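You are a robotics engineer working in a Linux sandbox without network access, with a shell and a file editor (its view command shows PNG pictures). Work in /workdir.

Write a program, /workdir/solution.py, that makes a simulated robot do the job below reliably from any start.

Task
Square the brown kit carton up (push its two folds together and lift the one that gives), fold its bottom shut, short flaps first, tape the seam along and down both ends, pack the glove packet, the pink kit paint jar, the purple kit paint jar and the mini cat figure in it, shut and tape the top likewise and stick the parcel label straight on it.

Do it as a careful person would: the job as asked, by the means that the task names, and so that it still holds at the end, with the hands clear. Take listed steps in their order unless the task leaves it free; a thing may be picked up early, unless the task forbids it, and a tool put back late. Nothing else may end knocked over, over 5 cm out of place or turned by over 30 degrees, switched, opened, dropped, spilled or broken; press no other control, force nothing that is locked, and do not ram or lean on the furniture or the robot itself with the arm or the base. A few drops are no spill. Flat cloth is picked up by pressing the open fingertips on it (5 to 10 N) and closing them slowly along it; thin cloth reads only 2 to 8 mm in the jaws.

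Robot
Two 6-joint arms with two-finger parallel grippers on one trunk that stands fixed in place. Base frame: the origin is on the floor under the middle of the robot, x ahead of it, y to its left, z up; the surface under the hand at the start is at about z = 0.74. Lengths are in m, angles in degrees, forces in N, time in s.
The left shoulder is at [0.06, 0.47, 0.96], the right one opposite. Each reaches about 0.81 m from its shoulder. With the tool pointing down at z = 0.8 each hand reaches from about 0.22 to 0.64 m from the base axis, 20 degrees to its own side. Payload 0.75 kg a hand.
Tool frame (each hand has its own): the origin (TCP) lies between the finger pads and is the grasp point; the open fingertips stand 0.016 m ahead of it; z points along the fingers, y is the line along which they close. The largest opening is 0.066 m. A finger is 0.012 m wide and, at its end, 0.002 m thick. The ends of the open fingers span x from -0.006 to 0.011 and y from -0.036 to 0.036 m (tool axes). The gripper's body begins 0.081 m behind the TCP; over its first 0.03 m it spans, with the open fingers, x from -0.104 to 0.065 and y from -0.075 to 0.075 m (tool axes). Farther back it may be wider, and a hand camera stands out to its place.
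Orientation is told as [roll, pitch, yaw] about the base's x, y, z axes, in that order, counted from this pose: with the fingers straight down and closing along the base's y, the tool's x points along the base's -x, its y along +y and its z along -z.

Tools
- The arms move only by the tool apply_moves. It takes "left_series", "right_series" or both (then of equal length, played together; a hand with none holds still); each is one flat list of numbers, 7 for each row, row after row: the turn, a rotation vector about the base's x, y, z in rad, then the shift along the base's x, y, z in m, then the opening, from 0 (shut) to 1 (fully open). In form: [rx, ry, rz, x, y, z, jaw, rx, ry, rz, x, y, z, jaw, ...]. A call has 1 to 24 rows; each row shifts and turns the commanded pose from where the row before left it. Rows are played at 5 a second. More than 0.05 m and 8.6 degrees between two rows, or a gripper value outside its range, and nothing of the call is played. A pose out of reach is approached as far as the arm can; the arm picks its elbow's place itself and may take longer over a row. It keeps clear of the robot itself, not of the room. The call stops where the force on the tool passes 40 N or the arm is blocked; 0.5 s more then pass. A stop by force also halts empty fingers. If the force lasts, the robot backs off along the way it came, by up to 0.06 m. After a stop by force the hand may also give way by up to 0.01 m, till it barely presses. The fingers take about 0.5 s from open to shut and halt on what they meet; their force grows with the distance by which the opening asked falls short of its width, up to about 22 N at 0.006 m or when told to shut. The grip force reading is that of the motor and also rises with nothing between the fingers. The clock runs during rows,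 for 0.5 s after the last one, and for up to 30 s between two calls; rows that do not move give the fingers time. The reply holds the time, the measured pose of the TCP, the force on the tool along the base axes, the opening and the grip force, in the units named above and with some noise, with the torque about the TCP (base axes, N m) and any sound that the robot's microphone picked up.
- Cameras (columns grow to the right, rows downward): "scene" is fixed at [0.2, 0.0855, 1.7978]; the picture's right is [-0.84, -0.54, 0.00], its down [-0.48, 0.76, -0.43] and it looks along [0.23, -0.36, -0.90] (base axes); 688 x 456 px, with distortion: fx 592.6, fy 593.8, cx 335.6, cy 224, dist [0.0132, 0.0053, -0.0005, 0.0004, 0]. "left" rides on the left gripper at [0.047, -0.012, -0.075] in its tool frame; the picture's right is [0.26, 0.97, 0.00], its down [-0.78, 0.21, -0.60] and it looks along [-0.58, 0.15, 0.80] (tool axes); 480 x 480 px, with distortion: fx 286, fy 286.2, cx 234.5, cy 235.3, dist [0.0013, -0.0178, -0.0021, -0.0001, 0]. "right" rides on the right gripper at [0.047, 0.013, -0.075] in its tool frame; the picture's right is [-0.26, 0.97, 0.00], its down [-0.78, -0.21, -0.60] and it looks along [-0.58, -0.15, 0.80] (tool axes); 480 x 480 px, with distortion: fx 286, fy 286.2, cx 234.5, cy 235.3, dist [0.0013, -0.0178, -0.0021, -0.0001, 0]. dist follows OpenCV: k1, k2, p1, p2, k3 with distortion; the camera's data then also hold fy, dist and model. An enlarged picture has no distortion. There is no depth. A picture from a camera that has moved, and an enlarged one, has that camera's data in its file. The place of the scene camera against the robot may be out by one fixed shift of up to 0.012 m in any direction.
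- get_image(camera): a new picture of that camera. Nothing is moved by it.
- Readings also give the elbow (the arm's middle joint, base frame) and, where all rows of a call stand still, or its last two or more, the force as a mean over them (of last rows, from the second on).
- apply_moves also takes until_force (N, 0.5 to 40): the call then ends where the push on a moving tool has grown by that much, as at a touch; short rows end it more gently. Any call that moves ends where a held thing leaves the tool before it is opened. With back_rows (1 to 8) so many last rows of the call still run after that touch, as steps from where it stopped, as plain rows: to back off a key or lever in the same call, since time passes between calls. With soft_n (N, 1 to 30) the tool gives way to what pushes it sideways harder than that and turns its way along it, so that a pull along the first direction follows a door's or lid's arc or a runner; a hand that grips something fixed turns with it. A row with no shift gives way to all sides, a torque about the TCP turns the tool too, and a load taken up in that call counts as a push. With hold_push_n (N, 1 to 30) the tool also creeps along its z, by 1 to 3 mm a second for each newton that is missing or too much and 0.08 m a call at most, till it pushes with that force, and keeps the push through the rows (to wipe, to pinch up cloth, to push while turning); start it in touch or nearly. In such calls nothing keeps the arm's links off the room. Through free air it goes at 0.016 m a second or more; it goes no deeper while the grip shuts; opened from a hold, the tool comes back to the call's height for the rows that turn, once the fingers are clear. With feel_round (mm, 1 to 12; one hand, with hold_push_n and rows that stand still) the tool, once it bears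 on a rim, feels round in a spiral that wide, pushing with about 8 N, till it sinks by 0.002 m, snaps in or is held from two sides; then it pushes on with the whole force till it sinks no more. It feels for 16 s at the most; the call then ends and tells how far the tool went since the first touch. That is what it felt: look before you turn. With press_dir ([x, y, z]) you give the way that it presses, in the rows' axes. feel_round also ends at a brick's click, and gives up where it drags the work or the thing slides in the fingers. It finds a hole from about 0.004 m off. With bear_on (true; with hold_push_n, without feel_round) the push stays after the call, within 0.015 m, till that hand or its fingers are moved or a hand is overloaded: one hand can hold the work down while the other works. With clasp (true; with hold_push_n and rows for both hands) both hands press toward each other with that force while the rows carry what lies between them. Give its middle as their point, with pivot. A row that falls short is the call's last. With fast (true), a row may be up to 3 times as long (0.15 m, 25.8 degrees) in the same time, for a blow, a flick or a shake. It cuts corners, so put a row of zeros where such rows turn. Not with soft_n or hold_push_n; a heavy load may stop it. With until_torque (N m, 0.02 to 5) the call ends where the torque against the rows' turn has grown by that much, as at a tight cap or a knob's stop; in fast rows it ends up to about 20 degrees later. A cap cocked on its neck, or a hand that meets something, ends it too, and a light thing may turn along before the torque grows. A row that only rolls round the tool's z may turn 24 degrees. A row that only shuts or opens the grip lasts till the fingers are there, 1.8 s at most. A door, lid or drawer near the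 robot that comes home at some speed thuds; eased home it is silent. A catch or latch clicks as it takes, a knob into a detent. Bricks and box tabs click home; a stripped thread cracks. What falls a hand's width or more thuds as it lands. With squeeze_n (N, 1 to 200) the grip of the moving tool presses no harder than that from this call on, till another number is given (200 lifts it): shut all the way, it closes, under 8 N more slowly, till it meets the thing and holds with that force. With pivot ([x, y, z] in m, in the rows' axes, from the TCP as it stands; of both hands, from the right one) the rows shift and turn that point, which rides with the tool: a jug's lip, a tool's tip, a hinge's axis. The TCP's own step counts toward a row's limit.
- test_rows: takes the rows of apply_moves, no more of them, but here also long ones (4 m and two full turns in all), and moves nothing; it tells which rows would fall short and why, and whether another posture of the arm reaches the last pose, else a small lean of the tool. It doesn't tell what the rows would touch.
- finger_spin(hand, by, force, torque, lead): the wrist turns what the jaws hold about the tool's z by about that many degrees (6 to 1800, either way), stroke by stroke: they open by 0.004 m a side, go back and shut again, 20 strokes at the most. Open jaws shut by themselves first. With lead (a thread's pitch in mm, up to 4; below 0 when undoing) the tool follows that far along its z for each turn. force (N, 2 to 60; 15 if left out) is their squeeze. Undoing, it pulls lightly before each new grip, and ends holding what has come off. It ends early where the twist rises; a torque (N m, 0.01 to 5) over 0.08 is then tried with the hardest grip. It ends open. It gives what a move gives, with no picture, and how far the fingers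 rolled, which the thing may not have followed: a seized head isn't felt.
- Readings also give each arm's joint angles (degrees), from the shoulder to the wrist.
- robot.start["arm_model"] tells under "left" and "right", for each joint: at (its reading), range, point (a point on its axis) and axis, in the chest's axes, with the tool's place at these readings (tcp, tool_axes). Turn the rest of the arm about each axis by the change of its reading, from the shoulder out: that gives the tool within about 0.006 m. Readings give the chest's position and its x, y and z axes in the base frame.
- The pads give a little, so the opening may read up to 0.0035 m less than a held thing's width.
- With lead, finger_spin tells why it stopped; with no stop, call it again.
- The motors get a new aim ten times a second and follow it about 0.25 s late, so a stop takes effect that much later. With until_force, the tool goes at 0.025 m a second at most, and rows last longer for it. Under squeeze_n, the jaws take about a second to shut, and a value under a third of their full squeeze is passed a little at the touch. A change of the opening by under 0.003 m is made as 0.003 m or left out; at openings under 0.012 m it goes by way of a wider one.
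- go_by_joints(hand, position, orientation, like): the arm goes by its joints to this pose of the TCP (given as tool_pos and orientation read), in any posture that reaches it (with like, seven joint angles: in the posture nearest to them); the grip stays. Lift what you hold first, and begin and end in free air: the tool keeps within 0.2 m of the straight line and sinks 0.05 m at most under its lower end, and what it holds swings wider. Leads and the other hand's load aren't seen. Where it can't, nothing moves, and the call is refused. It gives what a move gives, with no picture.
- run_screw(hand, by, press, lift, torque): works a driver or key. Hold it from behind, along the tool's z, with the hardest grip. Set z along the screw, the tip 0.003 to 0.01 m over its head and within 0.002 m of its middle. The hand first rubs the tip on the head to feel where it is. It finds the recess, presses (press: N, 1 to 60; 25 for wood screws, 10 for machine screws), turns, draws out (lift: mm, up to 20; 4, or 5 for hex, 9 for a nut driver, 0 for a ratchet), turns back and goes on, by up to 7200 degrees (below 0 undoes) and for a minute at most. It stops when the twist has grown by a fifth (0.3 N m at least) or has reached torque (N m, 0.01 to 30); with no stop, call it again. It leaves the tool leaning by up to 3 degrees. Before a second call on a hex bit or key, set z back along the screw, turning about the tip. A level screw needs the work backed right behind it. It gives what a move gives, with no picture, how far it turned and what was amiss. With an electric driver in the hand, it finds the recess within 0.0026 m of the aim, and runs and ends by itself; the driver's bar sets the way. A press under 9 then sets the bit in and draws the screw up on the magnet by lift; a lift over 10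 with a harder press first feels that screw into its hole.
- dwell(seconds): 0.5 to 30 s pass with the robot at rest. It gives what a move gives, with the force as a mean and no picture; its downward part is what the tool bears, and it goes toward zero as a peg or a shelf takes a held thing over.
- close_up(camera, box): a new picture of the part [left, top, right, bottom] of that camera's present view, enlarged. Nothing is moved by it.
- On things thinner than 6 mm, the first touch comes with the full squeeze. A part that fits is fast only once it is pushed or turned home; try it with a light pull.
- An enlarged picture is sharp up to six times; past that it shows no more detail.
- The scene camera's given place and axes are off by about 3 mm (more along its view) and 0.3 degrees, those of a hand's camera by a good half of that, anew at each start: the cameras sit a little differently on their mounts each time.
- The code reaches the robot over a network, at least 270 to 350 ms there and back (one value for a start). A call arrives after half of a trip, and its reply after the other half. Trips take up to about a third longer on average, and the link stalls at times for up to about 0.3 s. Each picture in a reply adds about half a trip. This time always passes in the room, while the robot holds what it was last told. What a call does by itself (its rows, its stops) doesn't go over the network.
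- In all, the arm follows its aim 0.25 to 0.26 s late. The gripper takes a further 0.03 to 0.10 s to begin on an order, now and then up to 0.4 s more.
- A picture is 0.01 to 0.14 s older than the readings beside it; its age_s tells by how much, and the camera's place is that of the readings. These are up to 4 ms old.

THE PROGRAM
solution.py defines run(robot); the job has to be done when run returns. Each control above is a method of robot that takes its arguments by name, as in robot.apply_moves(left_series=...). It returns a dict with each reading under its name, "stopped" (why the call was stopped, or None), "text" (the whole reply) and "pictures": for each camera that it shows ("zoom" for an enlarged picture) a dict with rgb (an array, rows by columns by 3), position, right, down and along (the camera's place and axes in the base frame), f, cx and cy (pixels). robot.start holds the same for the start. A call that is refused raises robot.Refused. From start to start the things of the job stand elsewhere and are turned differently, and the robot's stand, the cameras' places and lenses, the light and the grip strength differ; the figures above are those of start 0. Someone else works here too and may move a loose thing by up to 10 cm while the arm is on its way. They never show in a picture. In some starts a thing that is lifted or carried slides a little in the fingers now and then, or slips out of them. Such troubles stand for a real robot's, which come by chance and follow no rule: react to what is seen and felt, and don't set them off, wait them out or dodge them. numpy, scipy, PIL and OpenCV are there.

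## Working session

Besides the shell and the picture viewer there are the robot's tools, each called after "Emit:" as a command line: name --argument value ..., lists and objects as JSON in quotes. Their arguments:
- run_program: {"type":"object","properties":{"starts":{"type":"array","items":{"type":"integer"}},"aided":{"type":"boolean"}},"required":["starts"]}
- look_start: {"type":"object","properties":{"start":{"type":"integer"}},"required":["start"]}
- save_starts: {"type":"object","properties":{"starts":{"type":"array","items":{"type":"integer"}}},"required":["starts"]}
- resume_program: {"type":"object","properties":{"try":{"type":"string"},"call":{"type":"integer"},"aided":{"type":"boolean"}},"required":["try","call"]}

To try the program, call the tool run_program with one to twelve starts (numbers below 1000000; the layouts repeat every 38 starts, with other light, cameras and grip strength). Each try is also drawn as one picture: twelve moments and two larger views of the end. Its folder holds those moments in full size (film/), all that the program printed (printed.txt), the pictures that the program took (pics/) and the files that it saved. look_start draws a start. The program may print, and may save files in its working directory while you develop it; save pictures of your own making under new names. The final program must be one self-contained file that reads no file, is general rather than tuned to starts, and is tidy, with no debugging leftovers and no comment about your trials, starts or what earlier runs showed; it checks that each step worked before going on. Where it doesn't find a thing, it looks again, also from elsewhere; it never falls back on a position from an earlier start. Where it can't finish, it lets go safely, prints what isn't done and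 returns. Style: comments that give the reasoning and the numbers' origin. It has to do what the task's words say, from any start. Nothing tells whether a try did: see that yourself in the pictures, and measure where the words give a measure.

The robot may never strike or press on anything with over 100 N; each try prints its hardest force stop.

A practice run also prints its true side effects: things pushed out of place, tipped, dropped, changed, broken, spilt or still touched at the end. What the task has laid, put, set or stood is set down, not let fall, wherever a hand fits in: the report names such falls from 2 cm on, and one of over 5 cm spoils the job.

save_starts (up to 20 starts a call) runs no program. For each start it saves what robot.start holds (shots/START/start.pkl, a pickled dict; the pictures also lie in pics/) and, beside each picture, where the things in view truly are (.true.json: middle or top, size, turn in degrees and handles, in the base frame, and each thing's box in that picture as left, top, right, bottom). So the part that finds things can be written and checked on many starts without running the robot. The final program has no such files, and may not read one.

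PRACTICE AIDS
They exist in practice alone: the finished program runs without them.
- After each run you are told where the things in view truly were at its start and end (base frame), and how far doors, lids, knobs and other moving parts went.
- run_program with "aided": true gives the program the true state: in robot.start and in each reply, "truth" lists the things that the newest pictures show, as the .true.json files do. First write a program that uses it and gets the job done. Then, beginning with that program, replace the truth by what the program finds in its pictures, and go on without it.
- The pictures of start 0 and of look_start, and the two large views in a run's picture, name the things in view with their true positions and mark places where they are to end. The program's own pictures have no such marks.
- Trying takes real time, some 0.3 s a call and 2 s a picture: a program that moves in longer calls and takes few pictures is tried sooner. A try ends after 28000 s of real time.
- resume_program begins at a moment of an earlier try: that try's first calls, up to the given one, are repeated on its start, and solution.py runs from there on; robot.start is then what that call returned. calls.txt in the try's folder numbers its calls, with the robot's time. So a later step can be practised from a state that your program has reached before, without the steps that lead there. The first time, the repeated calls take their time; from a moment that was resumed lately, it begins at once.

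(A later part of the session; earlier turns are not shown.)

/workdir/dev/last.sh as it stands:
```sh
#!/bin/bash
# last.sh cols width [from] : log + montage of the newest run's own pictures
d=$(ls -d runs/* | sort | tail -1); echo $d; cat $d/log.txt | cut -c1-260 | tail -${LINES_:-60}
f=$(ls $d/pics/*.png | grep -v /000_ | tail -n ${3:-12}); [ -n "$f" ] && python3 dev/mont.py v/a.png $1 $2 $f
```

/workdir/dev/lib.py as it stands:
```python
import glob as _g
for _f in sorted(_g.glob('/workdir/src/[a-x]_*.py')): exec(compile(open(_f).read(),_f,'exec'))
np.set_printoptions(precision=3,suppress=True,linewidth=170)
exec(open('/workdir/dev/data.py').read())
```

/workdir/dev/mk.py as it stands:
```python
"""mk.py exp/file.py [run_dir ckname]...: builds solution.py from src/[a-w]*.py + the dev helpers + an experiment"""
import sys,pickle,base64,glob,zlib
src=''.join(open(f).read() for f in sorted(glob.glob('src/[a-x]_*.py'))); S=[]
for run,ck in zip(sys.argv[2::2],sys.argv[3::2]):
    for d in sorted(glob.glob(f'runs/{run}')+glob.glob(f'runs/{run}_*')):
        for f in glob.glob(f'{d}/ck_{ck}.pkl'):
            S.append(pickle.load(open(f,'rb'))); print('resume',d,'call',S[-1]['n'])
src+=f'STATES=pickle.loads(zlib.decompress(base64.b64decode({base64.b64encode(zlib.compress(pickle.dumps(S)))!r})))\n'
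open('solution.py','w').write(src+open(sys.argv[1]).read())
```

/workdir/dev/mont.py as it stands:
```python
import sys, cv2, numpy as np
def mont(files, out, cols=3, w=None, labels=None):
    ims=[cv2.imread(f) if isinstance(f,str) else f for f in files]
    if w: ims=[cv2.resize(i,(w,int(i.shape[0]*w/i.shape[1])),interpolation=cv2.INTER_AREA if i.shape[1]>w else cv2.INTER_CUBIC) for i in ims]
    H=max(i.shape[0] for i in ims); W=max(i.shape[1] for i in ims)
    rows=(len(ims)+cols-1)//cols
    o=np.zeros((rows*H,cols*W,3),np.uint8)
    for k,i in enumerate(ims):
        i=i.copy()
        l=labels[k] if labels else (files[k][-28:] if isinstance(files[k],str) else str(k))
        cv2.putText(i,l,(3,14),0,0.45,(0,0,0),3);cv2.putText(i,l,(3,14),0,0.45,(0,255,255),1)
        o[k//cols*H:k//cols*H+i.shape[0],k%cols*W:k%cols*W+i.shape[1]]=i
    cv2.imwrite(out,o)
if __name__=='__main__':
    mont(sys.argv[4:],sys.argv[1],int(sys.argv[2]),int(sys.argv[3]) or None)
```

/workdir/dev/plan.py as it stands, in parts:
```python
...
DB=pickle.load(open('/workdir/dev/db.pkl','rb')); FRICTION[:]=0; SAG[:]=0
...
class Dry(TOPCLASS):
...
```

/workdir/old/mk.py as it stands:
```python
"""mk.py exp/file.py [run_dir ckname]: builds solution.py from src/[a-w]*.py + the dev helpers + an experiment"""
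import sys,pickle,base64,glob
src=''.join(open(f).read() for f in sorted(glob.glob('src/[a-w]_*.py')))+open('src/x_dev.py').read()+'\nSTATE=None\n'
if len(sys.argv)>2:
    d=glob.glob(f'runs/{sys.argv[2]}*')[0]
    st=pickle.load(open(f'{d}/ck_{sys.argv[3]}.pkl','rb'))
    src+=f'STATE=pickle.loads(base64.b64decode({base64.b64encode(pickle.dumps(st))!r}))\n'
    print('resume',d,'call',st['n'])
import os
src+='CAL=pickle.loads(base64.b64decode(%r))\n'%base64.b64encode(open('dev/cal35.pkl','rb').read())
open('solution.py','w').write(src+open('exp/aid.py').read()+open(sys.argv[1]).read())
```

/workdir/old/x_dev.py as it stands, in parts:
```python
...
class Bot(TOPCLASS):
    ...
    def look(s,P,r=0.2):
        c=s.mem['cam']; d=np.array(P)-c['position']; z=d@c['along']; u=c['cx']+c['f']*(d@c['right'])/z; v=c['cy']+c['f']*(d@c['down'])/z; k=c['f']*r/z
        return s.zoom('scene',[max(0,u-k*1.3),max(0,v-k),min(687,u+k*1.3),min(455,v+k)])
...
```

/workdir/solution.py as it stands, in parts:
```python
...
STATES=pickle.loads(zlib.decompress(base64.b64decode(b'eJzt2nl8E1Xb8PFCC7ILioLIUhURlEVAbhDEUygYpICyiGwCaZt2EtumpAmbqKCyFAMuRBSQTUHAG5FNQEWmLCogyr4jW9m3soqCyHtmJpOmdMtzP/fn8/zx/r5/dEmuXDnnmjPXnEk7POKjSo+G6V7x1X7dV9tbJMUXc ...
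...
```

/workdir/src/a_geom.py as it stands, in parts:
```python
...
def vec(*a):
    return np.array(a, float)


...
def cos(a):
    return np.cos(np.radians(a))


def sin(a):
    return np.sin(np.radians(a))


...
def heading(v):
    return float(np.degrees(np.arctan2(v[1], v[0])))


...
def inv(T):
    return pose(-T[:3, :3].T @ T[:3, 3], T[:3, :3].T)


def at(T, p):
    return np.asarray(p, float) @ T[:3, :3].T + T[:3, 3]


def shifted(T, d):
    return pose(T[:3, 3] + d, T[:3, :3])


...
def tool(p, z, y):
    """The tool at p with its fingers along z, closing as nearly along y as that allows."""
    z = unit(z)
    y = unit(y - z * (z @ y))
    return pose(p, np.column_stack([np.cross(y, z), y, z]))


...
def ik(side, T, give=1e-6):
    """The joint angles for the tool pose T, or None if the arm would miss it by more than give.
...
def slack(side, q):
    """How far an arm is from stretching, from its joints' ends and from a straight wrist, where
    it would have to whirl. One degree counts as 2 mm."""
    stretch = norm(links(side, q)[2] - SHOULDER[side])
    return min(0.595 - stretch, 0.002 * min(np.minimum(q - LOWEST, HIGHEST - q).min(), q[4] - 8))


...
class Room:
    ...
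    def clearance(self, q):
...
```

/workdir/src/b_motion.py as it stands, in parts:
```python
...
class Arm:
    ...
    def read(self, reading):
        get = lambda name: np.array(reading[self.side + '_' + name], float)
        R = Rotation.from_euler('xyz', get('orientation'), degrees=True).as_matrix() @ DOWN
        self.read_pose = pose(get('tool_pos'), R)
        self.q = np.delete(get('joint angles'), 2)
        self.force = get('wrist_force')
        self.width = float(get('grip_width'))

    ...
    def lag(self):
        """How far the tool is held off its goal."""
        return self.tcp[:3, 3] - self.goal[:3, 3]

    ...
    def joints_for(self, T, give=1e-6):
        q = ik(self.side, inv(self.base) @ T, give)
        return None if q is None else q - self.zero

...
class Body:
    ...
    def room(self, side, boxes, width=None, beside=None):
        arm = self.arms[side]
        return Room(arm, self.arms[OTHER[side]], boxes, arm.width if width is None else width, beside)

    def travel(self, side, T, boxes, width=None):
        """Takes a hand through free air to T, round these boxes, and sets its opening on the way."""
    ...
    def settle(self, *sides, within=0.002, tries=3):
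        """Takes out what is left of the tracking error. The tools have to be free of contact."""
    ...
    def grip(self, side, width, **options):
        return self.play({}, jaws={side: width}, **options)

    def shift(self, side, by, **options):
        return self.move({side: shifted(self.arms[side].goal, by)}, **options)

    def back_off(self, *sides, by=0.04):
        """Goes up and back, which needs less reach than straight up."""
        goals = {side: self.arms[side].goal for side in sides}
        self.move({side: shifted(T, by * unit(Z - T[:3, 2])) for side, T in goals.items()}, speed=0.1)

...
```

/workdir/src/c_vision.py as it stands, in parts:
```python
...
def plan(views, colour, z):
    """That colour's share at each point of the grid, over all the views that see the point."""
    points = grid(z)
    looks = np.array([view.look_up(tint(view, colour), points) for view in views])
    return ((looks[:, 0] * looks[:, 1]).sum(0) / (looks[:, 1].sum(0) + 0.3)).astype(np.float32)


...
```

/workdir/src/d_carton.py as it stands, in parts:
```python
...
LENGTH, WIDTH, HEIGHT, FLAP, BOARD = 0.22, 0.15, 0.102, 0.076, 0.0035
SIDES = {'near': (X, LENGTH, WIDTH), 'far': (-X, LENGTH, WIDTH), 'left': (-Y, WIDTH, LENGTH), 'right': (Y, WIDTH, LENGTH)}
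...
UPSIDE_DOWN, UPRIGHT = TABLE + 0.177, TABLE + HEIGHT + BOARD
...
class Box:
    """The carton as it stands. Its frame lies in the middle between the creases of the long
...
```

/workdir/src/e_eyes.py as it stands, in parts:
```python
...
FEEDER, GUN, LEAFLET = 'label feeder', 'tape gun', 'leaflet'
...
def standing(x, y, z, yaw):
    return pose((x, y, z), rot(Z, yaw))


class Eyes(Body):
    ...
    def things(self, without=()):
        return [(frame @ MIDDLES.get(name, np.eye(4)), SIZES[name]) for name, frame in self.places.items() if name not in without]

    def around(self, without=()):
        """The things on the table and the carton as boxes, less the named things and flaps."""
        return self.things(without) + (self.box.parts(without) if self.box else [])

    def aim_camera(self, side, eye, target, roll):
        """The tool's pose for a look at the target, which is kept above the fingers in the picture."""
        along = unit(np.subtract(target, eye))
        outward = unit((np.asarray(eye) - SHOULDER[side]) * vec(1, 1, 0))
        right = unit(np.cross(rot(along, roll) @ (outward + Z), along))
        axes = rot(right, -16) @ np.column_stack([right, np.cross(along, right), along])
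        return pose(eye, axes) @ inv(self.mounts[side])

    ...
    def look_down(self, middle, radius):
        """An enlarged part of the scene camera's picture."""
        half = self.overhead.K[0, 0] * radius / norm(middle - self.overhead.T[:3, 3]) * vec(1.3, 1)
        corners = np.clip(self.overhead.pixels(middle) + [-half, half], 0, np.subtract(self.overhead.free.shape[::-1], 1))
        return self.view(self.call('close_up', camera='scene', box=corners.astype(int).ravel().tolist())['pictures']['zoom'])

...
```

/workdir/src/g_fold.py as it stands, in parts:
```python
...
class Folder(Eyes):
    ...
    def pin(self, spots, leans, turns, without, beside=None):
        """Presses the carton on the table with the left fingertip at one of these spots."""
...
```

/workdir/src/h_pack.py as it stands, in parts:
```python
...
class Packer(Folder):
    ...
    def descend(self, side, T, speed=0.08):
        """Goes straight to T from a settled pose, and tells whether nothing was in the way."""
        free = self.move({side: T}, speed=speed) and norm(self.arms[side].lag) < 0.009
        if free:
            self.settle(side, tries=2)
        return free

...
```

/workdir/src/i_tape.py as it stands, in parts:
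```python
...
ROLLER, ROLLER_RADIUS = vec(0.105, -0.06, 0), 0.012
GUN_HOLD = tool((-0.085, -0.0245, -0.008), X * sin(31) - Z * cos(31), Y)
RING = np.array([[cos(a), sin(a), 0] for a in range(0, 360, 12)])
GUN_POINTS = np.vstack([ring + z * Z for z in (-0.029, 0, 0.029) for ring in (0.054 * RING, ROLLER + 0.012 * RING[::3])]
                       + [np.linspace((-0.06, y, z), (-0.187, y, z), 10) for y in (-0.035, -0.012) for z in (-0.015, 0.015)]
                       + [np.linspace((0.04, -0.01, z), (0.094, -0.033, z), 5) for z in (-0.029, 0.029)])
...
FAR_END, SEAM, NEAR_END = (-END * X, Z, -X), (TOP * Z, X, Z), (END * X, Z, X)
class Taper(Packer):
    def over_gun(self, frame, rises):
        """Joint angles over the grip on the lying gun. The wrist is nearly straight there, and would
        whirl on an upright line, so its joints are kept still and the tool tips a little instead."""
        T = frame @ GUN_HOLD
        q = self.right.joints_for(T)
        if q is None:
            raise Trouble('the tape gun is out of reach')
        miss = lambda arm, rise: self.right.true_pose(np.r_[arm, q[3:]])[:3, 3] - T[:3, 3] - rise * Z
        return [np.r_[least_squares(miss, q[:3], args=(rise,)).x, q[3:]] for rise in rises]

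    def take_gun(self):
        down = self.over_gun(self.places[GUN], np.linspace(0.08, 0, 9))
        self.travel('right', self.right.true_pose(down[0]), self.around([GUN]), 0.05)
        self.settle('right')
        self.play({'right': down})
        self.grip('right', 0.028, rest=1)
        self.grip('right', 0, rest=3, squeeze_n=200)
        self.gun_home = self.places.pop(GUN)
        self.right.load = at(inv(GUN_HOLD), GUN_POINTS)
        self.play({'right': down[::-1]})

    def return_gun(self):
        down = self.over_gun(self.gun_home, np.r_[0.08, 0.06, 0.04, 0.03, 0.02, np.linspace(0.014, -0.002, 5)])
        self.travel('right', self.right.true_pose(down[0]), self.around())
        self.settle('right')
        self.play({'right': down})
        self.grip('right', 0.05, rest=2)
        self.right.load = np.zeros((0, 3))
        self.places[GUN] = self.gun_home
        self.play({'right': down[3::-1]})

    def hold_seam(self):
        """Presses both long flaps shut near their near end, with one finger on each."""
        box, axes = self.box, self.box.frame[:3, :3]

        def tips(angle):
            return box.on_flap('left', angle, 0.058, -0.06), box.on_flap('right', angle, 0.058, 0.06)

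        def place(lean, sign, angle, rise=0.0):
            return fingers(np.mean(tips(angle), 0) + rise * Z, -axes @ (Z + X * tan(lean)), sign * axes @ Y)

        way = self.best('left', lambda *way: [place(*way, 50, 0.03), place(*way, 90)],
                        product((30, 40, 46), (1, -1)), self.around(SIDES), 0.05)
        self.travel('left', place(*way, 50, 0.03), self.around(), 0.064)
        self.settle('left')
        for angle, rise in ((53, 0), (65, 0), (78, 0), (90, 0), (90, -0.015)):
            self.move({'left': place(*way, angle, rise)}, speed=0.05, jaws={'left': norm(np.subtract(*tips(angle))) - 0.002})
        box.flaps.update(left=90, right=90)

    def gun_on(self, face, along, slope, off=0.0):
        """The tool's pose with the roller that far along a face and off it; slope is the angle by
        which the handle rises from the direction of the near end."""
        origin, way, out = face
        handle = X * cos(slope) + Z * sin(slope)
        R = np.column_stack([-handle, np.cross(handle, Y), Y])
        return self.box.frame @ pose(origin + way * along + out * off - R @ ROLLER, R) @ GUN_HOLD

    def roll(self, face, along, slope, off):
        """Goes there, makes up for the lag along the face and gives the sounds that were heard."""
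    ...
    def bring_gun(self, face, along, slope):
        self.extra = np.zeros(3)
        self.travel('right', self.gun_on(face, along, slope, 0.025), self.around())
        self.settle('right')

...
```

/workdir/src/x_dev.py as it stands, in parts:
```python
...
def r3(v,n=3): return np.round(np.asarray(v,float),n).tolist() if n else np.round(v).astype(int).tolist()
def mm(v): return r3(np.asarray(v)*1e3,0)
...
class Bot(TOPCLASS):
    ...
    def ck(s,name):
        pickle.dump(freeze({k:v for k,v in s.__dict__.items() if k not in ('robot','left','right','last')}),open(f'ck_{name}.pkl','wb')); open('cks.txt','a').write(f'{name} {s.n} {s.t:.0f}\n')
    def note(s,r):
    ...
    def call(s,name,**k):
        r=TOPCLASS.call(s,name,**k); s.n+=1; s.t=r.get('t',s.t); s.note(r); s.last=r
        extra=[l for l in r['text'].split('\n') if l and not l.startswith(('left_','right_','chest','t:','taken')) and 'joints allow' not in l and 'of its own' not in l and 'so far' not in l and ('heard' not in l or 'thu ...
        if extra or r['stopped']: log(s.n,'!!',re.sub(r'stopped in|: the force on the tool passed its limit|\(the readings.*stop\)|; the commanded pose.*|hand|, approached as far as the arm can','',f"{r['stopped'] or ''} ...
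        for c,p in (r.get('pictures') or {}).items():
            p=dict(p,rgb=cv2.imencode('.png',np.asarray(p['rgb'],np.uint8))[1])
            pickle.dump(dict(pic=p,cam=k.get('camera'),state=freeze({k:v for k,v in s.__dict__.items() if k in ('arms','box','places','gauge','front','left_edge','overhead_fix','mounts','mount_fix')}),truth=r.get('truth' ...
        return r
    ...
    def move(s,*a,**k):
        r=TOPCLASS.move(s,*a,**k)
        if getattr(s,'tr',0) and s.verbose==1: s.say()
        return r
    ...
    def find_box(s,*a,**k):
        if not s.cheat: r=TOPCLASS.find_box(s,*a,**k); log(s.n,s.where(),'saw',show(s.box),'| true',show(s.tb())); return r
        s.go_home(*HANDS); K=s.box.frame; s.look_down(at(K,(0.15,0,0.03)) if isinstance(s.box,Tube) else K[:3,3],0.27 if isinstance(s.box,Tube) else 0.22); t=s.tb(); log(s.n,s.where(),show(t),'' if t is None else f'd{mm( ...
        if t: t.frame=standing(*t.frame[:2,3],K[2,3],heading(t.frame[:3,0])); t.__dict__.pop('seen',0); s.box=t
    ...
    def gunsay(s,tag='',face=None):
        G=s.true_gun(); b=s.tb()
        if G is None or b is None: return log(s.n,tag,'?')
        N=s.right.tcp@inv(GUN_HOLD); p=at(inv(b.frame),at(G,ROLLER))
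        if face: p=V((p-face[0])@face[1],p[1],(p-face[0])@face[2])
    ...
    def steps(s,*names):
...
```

View /workdir/v/a.png

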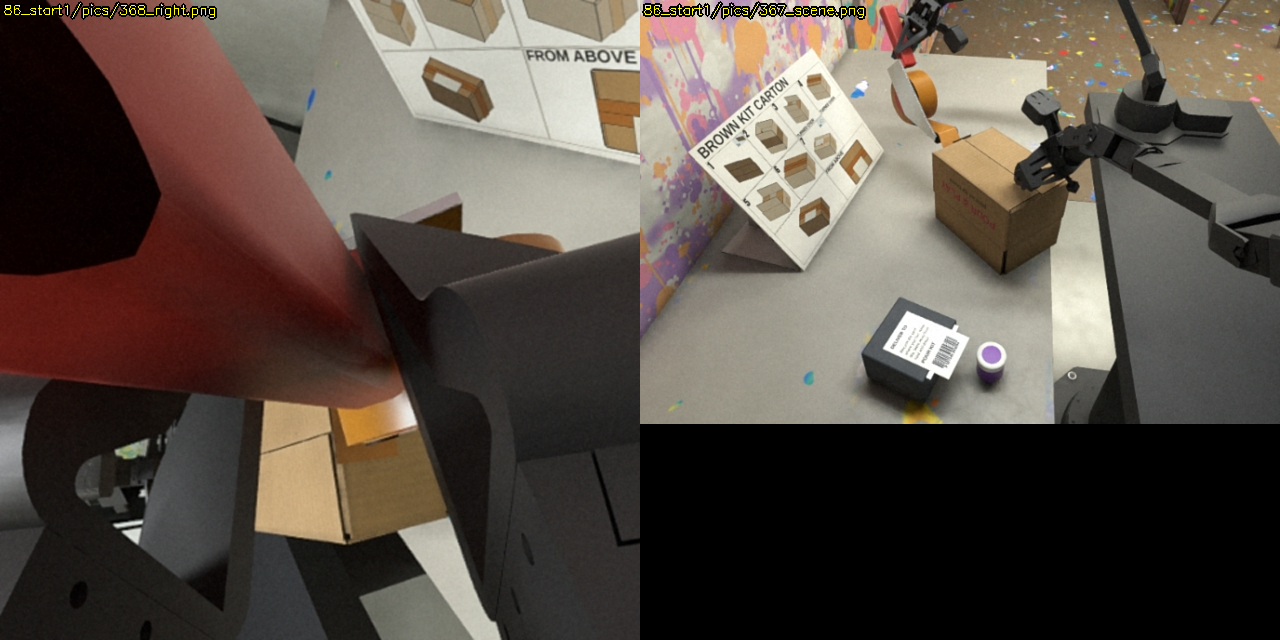

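```bash
cd /workdir; cat > /tmp/g1.py <<'E'
exec(open('/workdir/dev/plan.py').read())
import sys
hold=lambda lean,u=-0.085:tool((u,-0.0245,-0.008),X*sin(lean)-Z*cos(lean),-Y)
for st in range(38):
    d=DB[st]; G=d['places'].get(GUN)
    if G is None: continue
    o=[]
    for lean in (31,38,45):
        q=ik('right',G@hold(lean)); o.append('-' if q is None else f"{r3(q[3:],0)} s{slack('right',q)*1e3:.0f}")
    L=d['places'].get(LEAFLET)
    print(st,mm(G[:2,3]),round(heading(G[:3,0])),*o,'leaf',None if L is None else (mm(L[:2,3]),round(heading(L[:3,0]))),d['edges'] and r3(d['edges'],2))
E
OMP_NUM_THREADS=1 python3 /tmp/g1.py
```

```text
0 [447, -579] 12 [92, 24, 41] s32 [105, 31, 24] s47 [111, 40, 14] s65 leaf ([670, -367], 1) [0.22, 0.37]
1 [581, -598] 3 [70, 15, 85] s15 [106, 19, 49] s22 [125, 27, 28] s38 leaf ([732, -183], -8) [0.27, 0.42]
3 [567, -651] -7 [74, 12, 86] s8 [118, 16, 42] s17 [136, 26, 23] s36 leaf ([665, -233], 7) [0.22, 0.42]
4 [511, -617] -11 [130, 11, 35] s6 [150, 22, 14] s27 [156, 34, 7] s38 leaf None [0.22, 0.46]
7 [525, -633] -10 [111, 11, 51] s5 [140, 20, 22] s24 [149, 31, 11] s46 leaf None None
8 [498, -634] 7 [78, 23, 61] s29 [97, 28, 40] s40 [108, 36, 26] s56 leaf ([684, -347], 3) [0.28, 0.36]
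12 [599, -588] 9 [60, 20, 90] s23 [90, 21, 60] s27 [110, 28, 38] s39 leaf ([709, -249], -1) [0.27, 0.42]
15 [544, -604] 18 [62, 28, 73] s39 [79, 31, 54] s46 [92, 37, 40] s57 leaf None [0.27, 0.42]
16 [453, -492] 27 [88, 25, 41] s34 [100, 33, 25] s49 [106, 41, 15] s66 leaf ([659, -100], -7) [0.18, 0.52]
21 [488, -548] 20 [80, 25, 53] s33 [95, 31, 35] s45 [104, 39, 23] s61 leaf ([718, -248], 3) [0.22, 0.46]
24 [581, -697] 17 [46, 38, 87] s55 [60, 38, 73] s54 [72, 41, 60] s51 leaf ([694, -214], -2) [0.27, 0.36]
28 [477, -423] 10 [157, 16, 11] s17 [163, 29, 4] s24 [165, 43, 1] s21 leaf ([660, -139], -5) [0.23, 0.52]
29 [465, -574] -9 [151, 17, 14] s17 [158, 29, 6] s33 [161, 43, 1] s29 leaf ([655, -349], 13) [0.22, 0.46]
30 [499, -690] 33 [43, 49, 67] s58 [51, 52, 59] s55 [59, 56, 51] s51 leaf ([622, -345], -1) [0.23, 0.37]
31 [556, -671] 20 [49, 37, 80] s57 [63, 38, 65] s60 [74, 42, 53] s57 leaf ([645, -251], 1) [0.23, 0.36]
32 [479, -681] -13 [108, 14, 48] s13 [131, 23, 23] s30 [140, 34, 12] s52 leaf ([693, -319], 12) [0.22, 0.37]
34 [585, -550] -7 [112, 4, 63] s-9 [162, 14, 12] s12 [168, 26, 6] s14 leaf ([600, -240], 0) [0.23, 0.52]
35 [522, -511] 10 [106, 15, 47] s14 [128, 24, 24] s32 [137, 35, 13] s53 leaf ([717, -172], 0) [0.27, 0.52]
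37 [545, -589] 18 [64, 26, 72] s37 [83, 30, 52] s44 [95, 36, 37] s56 leaf ([656, -230], 4) [0.22, 0.46]
```

```bash
cd /workdir; cat > /tmp/g2.py <<'E'
exec(open('/workdir/dev/plan.py').read())
import sys
lean=float(sys.argv[1])
GUN_HOLD=tool((-0.085,-0.0245,-0.01),X*sin(lean)-Z*cos(lean),-Y)
for st in (34,35):
  b=Dry(st); b.places={k:v for k,v in b.places.items() if k in (LEAFLET,FEEDER)}
  pts=GUN_POINTS; b.right.load=at(inv(GUN_HOLD),pts)
  for T in ((0.38,-0.15,137),(0.38,-0.17,130),(0.40,-0.15,130)):
    for z in (UPSIDE_DOWN,UPRIGHT):
        b.box=Box(standing(*T[:2],z,T[2])); b.box.flaps=dict.fromkeys(SIDES,90); R=b.room('right',b.things(),0.022)
        def f(face,al,s):
            q=b.right.joints_for(b.gun_on(face,al,s))
            return '  -  ' if q is None else f"{slack('right',q)*1e3:.0f}/{R.clearance(q)*1e3:.0f}"
        print(st,T,round(z,2),'F',*[f(FAR_END,-0.05,s) for s in (170,160,150,140,130)],'| S',*[f(SEAM,a,80) for a in (-0.11,0,0.11)],'| N',*[f(NEAR_END,-0.05,s) for s in (10,20,30,40)])
E
OMP_NUM_THREADS=1 python3 /tmp/g2.py 45;  OMP_NUM_THREADS=1 python3 /tmp/g2.py 38
```

```text
34 (0.38, -0.15, 137) 0.92 F 4/-41 22/-34 40/-20 58/5 76/30 | S 74/55 74/55 88/55 | N 37/35 55/55 72/55 89/55
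34 (0.38, -0.15, 137) 0.85 F   -   4/-45 25/-38 46/-31 65/5 | S 47/55 48/55 64/55 | N 20/-37 40/6 59/28 77/44
34 (0.38, -0.17, 130) 0.92 F 23/-0 39/7 56/19 74/35 91/52 | S 72/55 78/55 95/55 | N 26/35 45/55 63/55 81/55
34 (0.38, -0.17, 130) 0.85 F 2/-39 21/-19 41/2 60/21 78/34 | S 45/55 52/55 72/55 | N 10/-37 31/6 51/41 70/44
34 (0.4, -0.15, 130) 0.92 F 17/-20 34/-13 51/-6 68/16 84/33 | S 73/55 79/55 95/55 | N 16/35 30/55 47/55 65/55
34 (0.4, -0.15, 130) 0.85 F   -   16/-25 35/-16 54/-3 73/14 | S 46/55 53/55 72/55 | N   -   22/6 43/44 63/44
35 (0.38, -0.15, 137) 0.92 F 4/32 22/53 40/55 58/55 76/55 | S 74/55 74/55 88/55 | N 37/35 55/55 72/55 89/55
35 (0.38, -0.15, 137) 0.85 F   -   4/-19 25/2 46/23 65/43 | S 47/55 48/55 64/55 | N 20/-37 40/6 59/28 77/44
35 (0.38, -0.17, 130) 0.92 F 23/32 39/53 56/55 74/55 91/55 | S 72/55 78/55 95/55 | N 26/35 45/55 63/55 81/55
35 (0.38, -0.17, 130) 0.85 F 2/-39 21/-19 41/2 60/23 78/43 | S 45/55 52/55 72/55 | N 10/-37 31/6 51/41 70/44
35 (0.4, -0.15, 130) 0.92 F 17/32 34/53 51/55 68/55 84/55 | S 73/55 79/55 95/55 | N 16/35 30/55 47/55 65/55
35 (0.4, -0.15, 130) 0.85 F   -   16/-19 35/2 54/23 73/43 | S 46/55 53/55 72/55 | N   -   22/6 43/44 63/44
34 (0.38, -0.15, 137) 0.92 F 15/-41 31/-34 48/-20 65/8 81/30 | S 55/55 53/55 69/55 | N 46/33 62/55 78/55 95/55
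34 (0.38, -0.15, 137) 0.85 F   -   13/-45 32/-38 51/-19 69/11 | S 29/55 26/55 48/55 | N 28/-38 46/3 64/28 82/44
34 (0.38, -0.17, 130) 0.92 F 30/-0 46/7 62/19 79/40 95/52 | S 52/55 58/55 78/55 | N 36/33 53/55 70/55 87/55
34 (0.38, -0.17, 130) 0.85 F 9/-39 27/-19 45/2 64/21 81/34 | S 25/55 33/55 59/55 | N 19/-38 38/3 57/41 75/44
34 (0.4, -0.15, 130) 0.92 F 25/-20 41/-13 57/-6 73/20 89/33 | S 52/55 58/55 77/55 | N 29/33 46/55 63/55 80/55
34 (0.4, -0.15, 130) 0.85 F 4/-39 22/-25 41/-16 59/2 76/14 | S 25/55 33/55 57/55 | N 12/-38 31/3 50/42 68/44
35 (0.38, -0.15, 137) 0.92 F 15/32 31/53 48/55 65/55 81/55 | S 55/55 53/55 69/55 | N 46/33 62/55 78/55 95/55
35 (0.38, -0.15, 137) 0.85 F   -   13/-19 32/2 51/23 69/43 | S 29/55 26/55 48/55 | N 28/-38 46/3 64/28 82/44
35 (0.38, -0.17, 130) 0.92 F 30/32 46/53 62/55 79/55 95/55 | S 52/55 58/55 78/55 | N 36/33 53/55 70/55 87/55
35 (0.38, -0.17, 130) 0.85 F 9/-39 27/-19 45/2 64/23 81/43 | S 25/55 33/55 59/55 | N 19/-38 38/3 57/41 75/44
35 (0.4, -0.15, 130) 0.92 F 25/32 41/53 57/55 73/55 89/55 | S 52/55 58/55 77/55 | N 29/33 46/55 63/55 80/55
35 (0.4, -0.15, 130) 0.85 F 4/-39 22/-19 41/2 59/23 76/43 | S 25/55 33/55 57/55 | N 12/-38 31/3 50/42 68/44
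```

```bash
cd /workdir; python3 - <<'E'
s=open('src/i_tape.py').read()
s=s.replace("GUN_HOLD = tool((-0.085, -0.0245, -0.008), X * sin(31) - Z * cos(31), Y)","GUN_HOLD = tool((-0.083, -0.0245, -0.01), X - Z, -Y)")
a=s.index("    def over_gun"); b=s.index("    def hold_seam")
s=s[:a]+'''    def take_gun(self):
        T = self.places[GUN] @ GUN_HOLD
        self.travel('right', shifted(T, 0.07 * Z), self.around([GUN]), 0.05)
        self.settle('right')
        self.descend('right', T)
        self.grip('right', 0.028, rest=1)
        self.grip('right', 0, rest=3, squeeze_n=200)
        self.gun_home = self.places.pop(GUN)
        self.right.load = at(inv(GUN_HOLD), GUN_POINTS)
        self.shift('right', 0.08 * Z)

    def return_gun(self):
        T = self.gun_home @ GUN_HOLD
        self.travel('right', shifted(T, 0.07 * Z), self.around())
        self.settle('right')
        self.move({'right': shifted(T, -0.002 * Z)}, speed=0.04)
        self.grip('right', 0.05, rest=2)
        self.right.load = np.zeros((0, 3))
        self.places[GUN] = self.gun_home
        self.shift('right', 0.07 * Z)

'''+s[b:]
open('src/i_tape.py','w').write(s)
E
cat > exp/f6.py <<'E'
def run(robot):
    b=Bot(robot,STATES)
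    if not b.steps('take_gun','hold_seam'): return
    b.gunsay('held'); b.call('get_image',camera='right'); b.call('get_image',camera='scene')
    def go(face,al,sl,off,always=False):
        r=b.roll(face,al,sl,off)
        if r or always: b.gunsay(f"{al*1e3:.0f} {off*1e3:.0f} {r or ''} lag{mm(b.right.lag@b.box.frame[:3,:3])}",face)
    b.bring_gun(FAR_END,-0.06,142)
    for off in (0.018,0,-0.008,-0.016,-0.024): go(FAR_END,-0.06,142,off,True)
    b.call('get_image',camera='right'); b.call('get_image',camera='scene')
    for k,al in enumerate(np.arange(-0.056,0.06,0.004)): go(FAR_END,al,142,-0.024,k%4==0 or al>0.02)
    b.ck('up')
E
python3 dev/mk.py exp/f6.py 086_start1 find_box
```

```text
resume runs/086_start1 call 265
```

Emit:
resume_program --try "086_start1" --call 265 --aided true

```text
start 1: the program ran to its end; ended at 577 s after 62 calls; force stops 0; side effects: kit carton back bottom is still touched; kit carton front bottom is still touched; pk gun is still touched; picture: runs/087_start1/film.png
truly, at the start (base frame, m): brown kit carton middle [0.492, -0.237, 0.742], turned -112.0 degrees; glove packet middle [0.354, 0.099, 0.753], turned 71.0 degrees; brown kit carton inside top [0.45, -0.22, 0.818], turned -112.0 degrees; kit paint jar middle [0.335, -0.077, 0.765], turned -112.0 degrees; kit paint jar middle [0.38, 0.191, 0.765], turned -3.0 degrees; mini cat figure middle [0.491, 0.069, 0.778], turned 104.0 degrees; parcel label middle [0.483, 0.2, 0.815], turned -108.0 degrees; brown kit carton back bottom flap middle [0.354, -0.343, 0.751], turned to 0.0 degrees (shut 90.0, open 0.0); brown kit carton front bottom flap middle [0.409, -0.204, 0.742], turned to 0.0 degrees (shut 90.0, open 0.0); brown kit carton left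 bottom flap middle [0.426, -0.173, 0.748], turned to 0.0 degrees (shut 90.0, open 0.0); label feeder middle [0.507, 0.192, 0.777], turned -108.0 degrees; brown kit carton back wall middle [0.437, -0.376, 0.751], turned to 178.0 degrees (shut 90.0, open 0.0); brown kit carton left wall middle [0.505, -0.204, 0.748], turned to 2.0 degrees (shut 90.0, open 0.0); brown kit carton back top flap middle [0.52, -0.409, 0.751], turned to 0.0 degrees (shut 90.0, open 0.0); brown kit carton left top flap middle [0.584, -0.235, 0.748], turned to 0.0 degrees (shut 90.0, open 0.0); brown kit carton front top flap middle [0.575, -0.269, 0.742], turned to 0.0 degrees (shut 90.0, open 0.0)
truly, at the end (base frame, m): brown kit carton middle [0.341, -0.19, 0.866], turned -43.0 degrees; glove packet middle [0.378, 0.353, 0.753], turned 180.0 degrees; brown kit carton inside top [0.394, -0.135, 0.911], turned -43.0 degrees; kit paint jar middle [0.601, 0.376, 0.765], turned -1.0 degrees; kit paint jar middle [0.38, 0.191, 0.765], turned -3.0 degrees; mini cat figure middle [0.49, 0.376, 0.778], turned -1.0 degrees; parcel label middle [0.483, 0.2, 0.815], turned -108.0 degrees; brown kit carton left bottom flap middle [0.342, -0.087, 0.913], turned to 90.5 degrees (shut 90.0, open 0.0); brown kit carton front bottom flap middle [0.367, -0.163, 0.917], turned to 90.2 degrees (shut 90.0, open 0.0); red tape gun middle [0.575, -0.303, 1.015], turned 136.0 degrees; brown kit carton back bottom flap middle [0.425, -0.111, 0.917], turned to 90.4 degrees (shut 90.0, open 0.0); brown kit carton left wall middle [0.315, -0.06, 0.866], turned to 87.5 degrees (shut 90.0, open 0.0); brown kit carton back wall middle [0.451, -0.083, 0.866], turned to 92.5 degrees (shut 90.0, open 0.0); brown kit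 carton right bottom flap middle [0.451, -0.186, 0.91], turned to 95.3 degrees (shut 90.0, open 0.0); brown kit carton left top flap middle [0.315, -0.06, 0.782], turned to -0.1 degrees (shut 90.0, open 0.0); brown kit carton back top flap middle [0.451, -0.084, 0.778], turned to 1.1 degrees (shut 90.0, open 0.0)
truly, parts that move: brown kit carton back bottom flap turns from 90 (shut) to 0 (open) degrees: 0 at the start, -0.5 to 90.4 on the way, 90.4 at the end; brown kit carton front bottom flap turns from 90 (shut) to 0 (open) degrees: 0 at the start, -1.3 to 90.3 on the way, 90.2 at the end; brown kit carton left bottom flap turns from 90 (shut) to 0 (open) degrees: 0 at the start, 0 to 90.5 on the way, 90.5 at the end; brown kit carton back wall turns from 90 (shut) to 0 (open) degrees: 178 at the start, 90.9 to 178 on the way, 92.5 at the end; brown kit carton left wall turns from 90 (shut) to 0 (open) degrees: 2 at the start, 2 to 89.1 on the way, 87.5 at the end; brown kit carton back top flap turns from 90 (shut) to 0 (open) degrees: 0 at the start, 0 to 3.1 on the way, 1.1 at the end; brown kit carton left top flap turns from 90 (shut) to 0 (open) degrees: 0 at the start, -0.1 to 0 on the way, -0.1 at the end; brown kit carton front top flap turns from 90 (shut) to 0 (open) degrees: 0 at the start, -0.3 to 1.5 on the way, 1.5 at the end
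```

```bash
cd /workdir; W=200 dev/last.sh 4 400 4
```

```text
runs/087_start1
resumed 265 ['survey', 'clear_table', 'square_up', 'shut_bottom', 'fold_long', 'find_box']
gun off ?
275 taken w21.7 f32.0 [-558, 165, -90] in hand [-1, 3, 0] [4, 2, -7] box [0, -1, 0]
284 held [-558, 165, -84] in hand [0, 3, -1] [3, 1, -9] box [0, 0, 0]
292 F -60 18  [-65, -5, 15] in hand [0, 3, -1] [4, 0, -7] box [0, 0, 0]
292 -60 18  lag[0, 1, -3] [-65, -5, 15] in hand [0, 3, -1] [4, 0, -7] box [0, 0, 0]
293 F -60 0  [-64, -6, 0] in hand [0, 3, 0] [3, 1, -8] box [0, 0, 0]
293 -60 0  lag[-1, 2, -3] [-64, -6, 0] in hand [0, 3, 0] [3, 1, -8] box [0, 0, 0]
294 F -60 -8  [-66, -8, 0] in hand [1, 3, 0] [4, 3, -9] box [0, 0, 0]
294 -60 -8  lag[-7, 5, -1] [-66, -8, 0] in hand [1, 3, 0] [4, 3, -9] box [0, 0, 0]
295 F -60 -16  [-67, -5, -1] in hand [0, 3, 1] [5, 6, -6] box [0, 0, 0]
295 -60 -16  lag[-12, 7, 1] [-67, -5, -1] in hand [0, 3, 1] [5, 6, -6] box [0, 0, 0]
296 F -60 -24  [-77, -5, 0] in hand [0, 2, 4] [6, 16, -6] box [0, 0, 0]
296 -60 -24  lag[-15, 9, 0] [-77, -5, 0] in hand [0, 2, 4] [6, 16, -6] box [0, 0, 0]
299 F -56 -24  [-76, -5, 0] in hand [-1, 2, 5] [7, 18, -4] box [0, 0, 0]
299 -56 -24  lag[-13, 7, -1] [-76, -5, 0] in hand [-1, 2, 5] [7, 18, -4] box [0, 0, 0]
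300 F -52 -24  [-76, -2, 0] in hand [-1, 1, 6] [8, 24, -2] box [0, 0, 0]
301 F -48 -24  [-71, -4, 1] in hand [-1, 3, 6] [7, 22, -7] box [0, 0, 0]
302 F -44 -24  [-68, -1, 1] in hand [-2, 2, 7] [7, 23, -3] box [0, 0, 0]
303 F -40 -24  [-61, -3, 0] in hand [-1, 2, 6] [7, 22, -5] box [0, 0, 0]
303 -40 -24  lag[-11, 8, -3] [-61, -3, 0] in hand [-1, 2, 6] [7, 22, -5] box [0, 0, 0]
304 F -36 -24  [-57, -5, 0] in hand [-1, 2, 6] [7, 22, -4] box [0, 0, 0]
305 F -32 -24  [-55, -3, 1] in hand [-2, 1, 7] [8, 24, -2] box [0, 0, 0]
306 F -28 -24  [-50, -3, 0] in hand [-2, 1, 6] [8, 23, -2] box [0, 0, 0]
307 F -24 -24 ['rip'] [-47, -5, 1] in hand [-1, 2, 7] [7, 24, -5] box [0, 0, 0]
307 -24 -24 ['rip'] lag[-10, 6, -4] [-47, -5, 1] in hand [-1, 2, 7] [7, 24, -5] box [0, 0, 0]
308 F -20 -24  [-44, -5, 1] in hand [-1, 2, 7] [8, 25, -5] box [0, 0, 0]
309 F -16 -24  [-39, -5, 1] in hand [-1, 2, 7] [8, 24, -5] box [0, 0, 0]
310 F -12 -24 ['rip'] [-34, -3, 0] in hand [-2, 2, 6] [8, 24, -3] box [0, 0, 0]
310 -12 -24 ['rip'] lag[-11, 7, -4] [-34, -3, 0] in hand [-2, 2, 6] [8, 24, -3] box [0, 0, 0]
311 F -8 -24  [-31, -5, 1] in hand [-1, 2, 7] [8, 24, -5] box [0, 0, 0]
311 -8 -24  lag[-11, 7, -4] [-31, -5, 1] in hand [-1, 2, 7] [8, 24, -5] box [0, 0, 0]
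312 F -4 -24  [-25, -3, 0] in hand [-2, 1, 7] [8, 23, -2] box [0, 0, 0]
313 F -0 -24  [-22, -3, 0] in hand [-2, 2, 7] [7, 23, -3] box [0, 0, 0]
314 F 4 -24  [-19, -5, 1] in hand [-1, 2, 7] [7, 23, -5] box [0, 0, 0]
315 F 8 -24 ['rip'] [-13, -3, 0] in hand [-2, 2, 7] [7, 23, -3] box [0, 0, 0]
315 8 -24 ['rip'] lag[-11, 7, -4] [-13, -3, 0] in hand [-2, 2, 7] [7, 23, -3] box [0, 0, 0]
316 F 12 -24  [-10, -3, 0] in hand [-2, 2, 7] [7, 24, -3] box [0, 0, 0]
317 F 16 -24  [-7, -3, 1] in hand [-2, 2, 7] [8, 25, -3] box [0, 0, 0]
318 F 20 -24  [0, -3, 0] in hand [-2, 2, 7] [7, 25, -2] box [0, 0, 0]
319 F 24 -24 ['rip'] [17, 1, -13] in hand [-4, 1, 4] [7, 14, 2] box [1, 1, 0]
319 24 -24 ['rip'] lag[-6, 5, 0] [17, 1, -13] in hand [-4, 1, 4] [7, 14, 2] box [1, 1, 0]
320 F 28 -24  [20, 1, -18] in hand [-4, 1, 3] [6, 12, 2] box [1, 1, 0]
320 28 -24  lag[-2, 3, 1] [20, 1, -18] in hand [-4, 1, 3] [6, 12, 2] box [1, 1, 0]
321 F 32 -24  [20, -2, -19] in hand [-3, 1, 3] [6, 12, 0] box [1, 1, 0]
321 32 -24  lag[-1, 2, 0] [20, -2, -19] in hand [-3, 1, 3] [6, 12, 0] box [1, 1, 0]
322 F 36 -24  [22, -1, -21] in hand [-2, 1, 3] [6, 11, -1] box [1, 1, 0]
322 36 -24  lag[0, 2, -3] [22, -1, -21] in hand [-2, 1, 3] [6, 11, -1] box [1, 1, 0]
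323 F 40 -24  [26, -3, -20] in hand [-2, 2, 3] [7, 13, -2] box [1, 1, 0]
323 40 -24  lag[0, 2, -3] [26, -3, -20] in hand [-2, 2, 3] [7, 13, -2] box [1, 1, 0]
324 F 44 -24  [30, -1, -20] in hand [-3, 1, 3] [7, 14, 0] box [1, 1, 0]
324 44 -24  lag[0, 2, -2] [30, -1, -20] in hand [-3, 1, 3] [7, 14, 0] box [1, 1, 0]
325 F 48 -24  [34, 1, -21] in hand [-4, 1, 3] [7, 13, 2] box [1, 1, 0]
325 48 -24  lag[0, 2, -2] [34, 1, -21] in hand [-4, 1, 3] [7, 13, 2] box [1, 1, 0]
326 F 52 -24  [38, 1, -21] in hand [-4, 1, 3] [6, 13, 2] box [1, 1, 0]
326 52 -24  lag[0, 2, -3] [38, 1, -21] in hand [-4, 1, 3] [6, 13, 2] box [1, 1, 0]
327 F 56 -24  [44, 0, -21] in hand [-4, 1, 3] [7, 13, 1] box [1, 1, 0]
327 56 -24  lag[0, 2, -1] [44, 0, -21] in hand [-4, 1, 3] [7, 13, 1] box [1, 1, 0]
```

View /workdir/v/a.png

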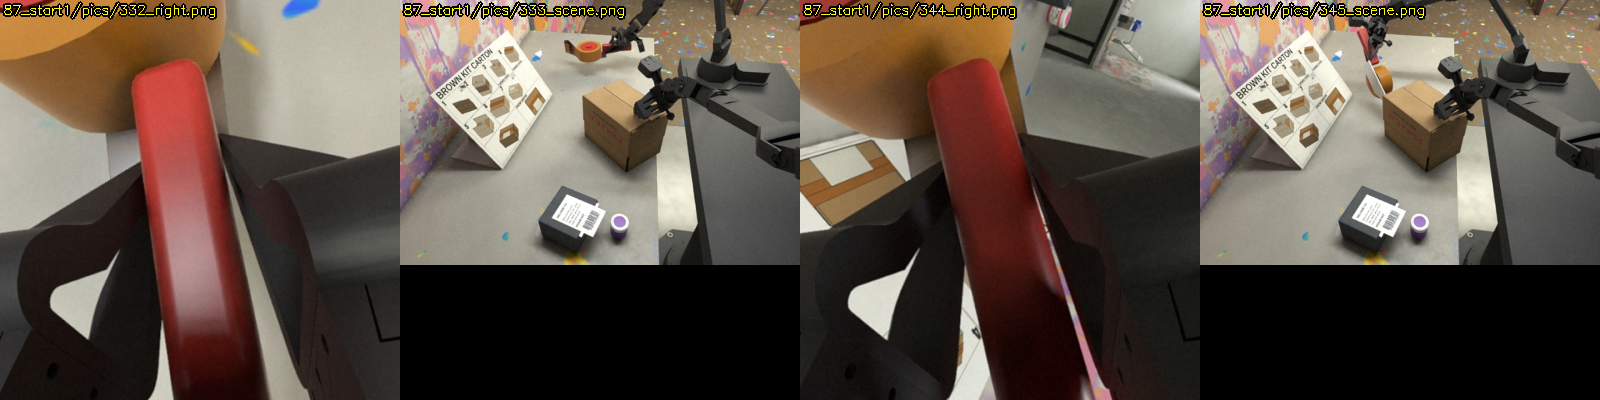

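```bash
cd /workdir; sed -i "s/if k not in ('robot','left','right','last')}),open(f'ck_/if k not in ('robot','left','right','last','verbose','cheat')}),open(f'ck_/" src/x_dev.py
cat > exp/f7.py <<'E'
def run(robot):
    b=Bot(robot,STATES); b.verbose=0
    def go(face,al,sl,off,always=False):
        r=b.roll(face,al,sl,off)
        if r or always: b.gunsay(f"{al*1e3:.0f} {off*1e3:.0f} {r or ''} lag{mm(b.right.lag@b.box.frame[:3,:3])}",face)
    go(SEAM,-0.10,110,0.02); go(SEAM,-0.095,80,0.015,True)
    for off in (0.005,0,-0.004): go(SEAM,-0.095,80,off,True)
    for al in np.arange(-0.09,-0.02,0.005): go(SEAM,al,80,-0.004)
    go(SEAM,-0.02,80,-0.004,True)
    for al in np.arange(-0.015,0.006,0.005): go(SEAM,al,80,-0.008)
    go(SEAM,0.005,80,-0.008,True)
    b.back_off('left', by=0.05); b.ck('half')
    b.pin([vec(x, -0.058, BOARD) for x in (0.03, 0.06)], (20, 35, 45), range(0, 360, 45), SIDES,
                 [b.gun_on(SEAM, x, 80) for x in (0.005, 0.05, 0.12)] + [b.gun_on(NEAR_END, -0.05, 25)])
    b.ck('pinned'); K=b.box.frame
    for al in np.arange(0.01,0.115,0.005): go(SEAM,al,80,-0.008)
    go(SEAM,0.115,80,-0.008,True); b.ck('end')
    go(SEAM,0.115,80,0.012); go(NEAR_END,0.03,25,0.012,True); go(NEAR_END,0.005,25,0.012,True)
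    for off in (0,-0.006,-0.012,-0.018): go(NEAR_END,0.005,25,off,True)
    for al in np.arange(0,-0.06,-0.004): go(NEAR_END,al,25,-0.018)
    go(NEAR_END,-0.06,25,-0.018,True); go(NEAR_END,-0.06,25,0.015,True)
    for k in range(1,6): go(NEAR_END,-0.06+0.025*k,25+2*k,0.015+0.004*k)
    b.back_off('left', by=0.05); b.return_gun(); b.find_box(); b.look_down(at(K,(0.05,0,0)),0.13)
    b.travel('left',b.aim_camera('left',at(K,(0.25,-0.06,0.12)),at(K,(0.11,0,0.0)),0),b.around(),0.066); b.look('left'); b.ck('taped')
E
python3 dev/mk.py exp/f7.py 087_start1 up
```

```text
resume runs/087_start1 call 327
```

Emit:
resume_program --try "087_start1" --call 327 --aided true

```text
start 1: the program ran to its end; ended at 712 s after 98 calls; force stops 0; side effects: none; picture: runs/088_start1/film.png
truly, at the start (base frame, m): brown kit carton middle [0.492, -0.237, 0.742], turned -112.0 degrees; glove packet middle [0.354, 0.099, 0.753], turned 71.0 degrees; brown kit carton inside top [0.45, -0.22, 0.818], turned -112.0 degrees; kit paint jar middle [0.335, -0.077, 0.765], turned -112.0 degrees; kit paint jar middle [0.38, 0.191, 0.765], turned -3.0 degrees; mini cat figure middle [0.491, 0.069, 0.778], turned 104.0 degrees; parcel label middle [0.483, 0.2, 0.815], turned -108.0 degrees; brown kit carton back bottom flap middle [0.354, -0.343, 0.751], turned to 0.0 degrees (shut 90.0, open 0.0); brown kit carton front bottom flap middle [0.409, -0.204, 0.742], turned to 0.0 degrees (shut 90.0, open 0.0); brown kit carton left bottom flap middle [0.426, -0.173, 0.748], turned to 0.0 degrees (shut 90.0, open 0.0); label feeder middle [0.507, 0.192, 0.777], turned -108.0 degrees; brown kit carton back wall middle [0.437, -0.376, 0.751], turned to 178.0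 degrees (shut 90.0, open 0.0); brown kit carton left wall middle [0.505, -0.204, 0.748], turned to 2.0 degrees (shut 90.0, open 0.0); brown kit carton back top flap middle [0.52, -0.409, 0.751], turned to 0.0 degrees (shut 90.0, open 0.0); brown kit carton left top flap middle [0.584, -0.235, 0.748], turned to 0.0 degrees (shut 90.0, open 0.0); brown kit carton front top flap middle [0.575, -0.269, 0.742], turned to 0.0 degrees (shut 90.0, open 0.0)
truly, at the end (base frame, m): brown kit carton middle [0.343, -0.186, 0.866], turned -43.0 degrees; brown kit carton inside top [0.396, -0.13, 0.911], turned -43.0 degrees; kit paint jar middle [0.38, 0.191, 0.765], turned -3.0 degrees; parcel label middle [0.483, 0.2, 0.815], turned -108.0 degrees; brown kit carton left bottom flap middle [0.343, -0.083, 0.913], turned to 90.7 degrees (shut 90.0, open 0.0); brown kit carton left wall middle [0.316, -0.055, 0.866], turned to 87.4 degrees (shut 90.0, open 0.0); brown kit carton back bottom flap middle [0.427, -0.106, 0.917], turned to 90.4 degrees (shut 90.0, open 0.0); brown kit carton front bottom flap middle [0.369, -0.158, 0.917], turned to 90.3 degrees (shut 90.0, open 0.0); brown kit carton left top flap middle [0.316, -0.055, 0.782], turned to -0.1 degrees (shut 90.0, open 0.0); brown kit carton back wall middle [0.453, -0.078, 0.866], turned to 92.6 degrees (shut 90.0, open 0.0); brown kit carton right bottom flap middle [0.453, -0.181, 0.91], turned to 95.2 degrees (shut 90.0, open 0.0); brown kit carton back top flap middle [0.452, -0.079, 0.778], turned to 1.9 degrees (shut 90.0, open 0.0); brown kit carton front top flap middle [0.344, -0.185, 0.778], turned to 0.8 degrees (shut 90.0, open 0.0); brown kit carton right wall middle [0.48, -0.208, 0.866], turned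 to 87.4 degrees (shut 90.0, open 0.0); label feeder middle [0.507, 0.192, 0.777], turned -108.0 degrees; red tape gun middle [0.554, -0.61, 0.769], turned 6.0 degrees
truly, parts that move: brown kit carton back bottom flap turns from 90 (shut) to 0 (open) degrees: 0 at the start, 0 to 90.4 on the way, 90.4 at the end; brown kit carton front bottom flap turns from 90 (shut) to 0 (open) degrees: 0 at the start, 0 to 90.3 on the way, 90.3 at the end; brown kit carton left bottom flap turns from 90 (shut) to 0 (open) degrees: 0 at the start, 0 to 90.7 on the way, 90.7 at the end; brown kit carton back wall turns from 90 (shut) to 0 (open) degrees: 178 at the start, 92.5 to 178 on the way, 92.6 at the end; brown kit carton left wall turns from 90 (shut) to 0 (open) degrees: 2 at the start, 2 to 87.5 on the way, 87.4 at the end; brown kit carton back top flap turns from 90 (shut) to 0 (open) degrees: 0 at the start, 0 to 1.9 on the way, 1.9 at the end; brown kit carton left top flap turns from 90 (shut) to 0 (open) degrees: 0 at the start, -0.1 to 0 on the way, -0.1 at the end; brown kit carton front top flap turns from 90 (shut) to 0 (open) degrees: 0 at the start, 0 to 1.6 on the way, 0.8 at the end
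```

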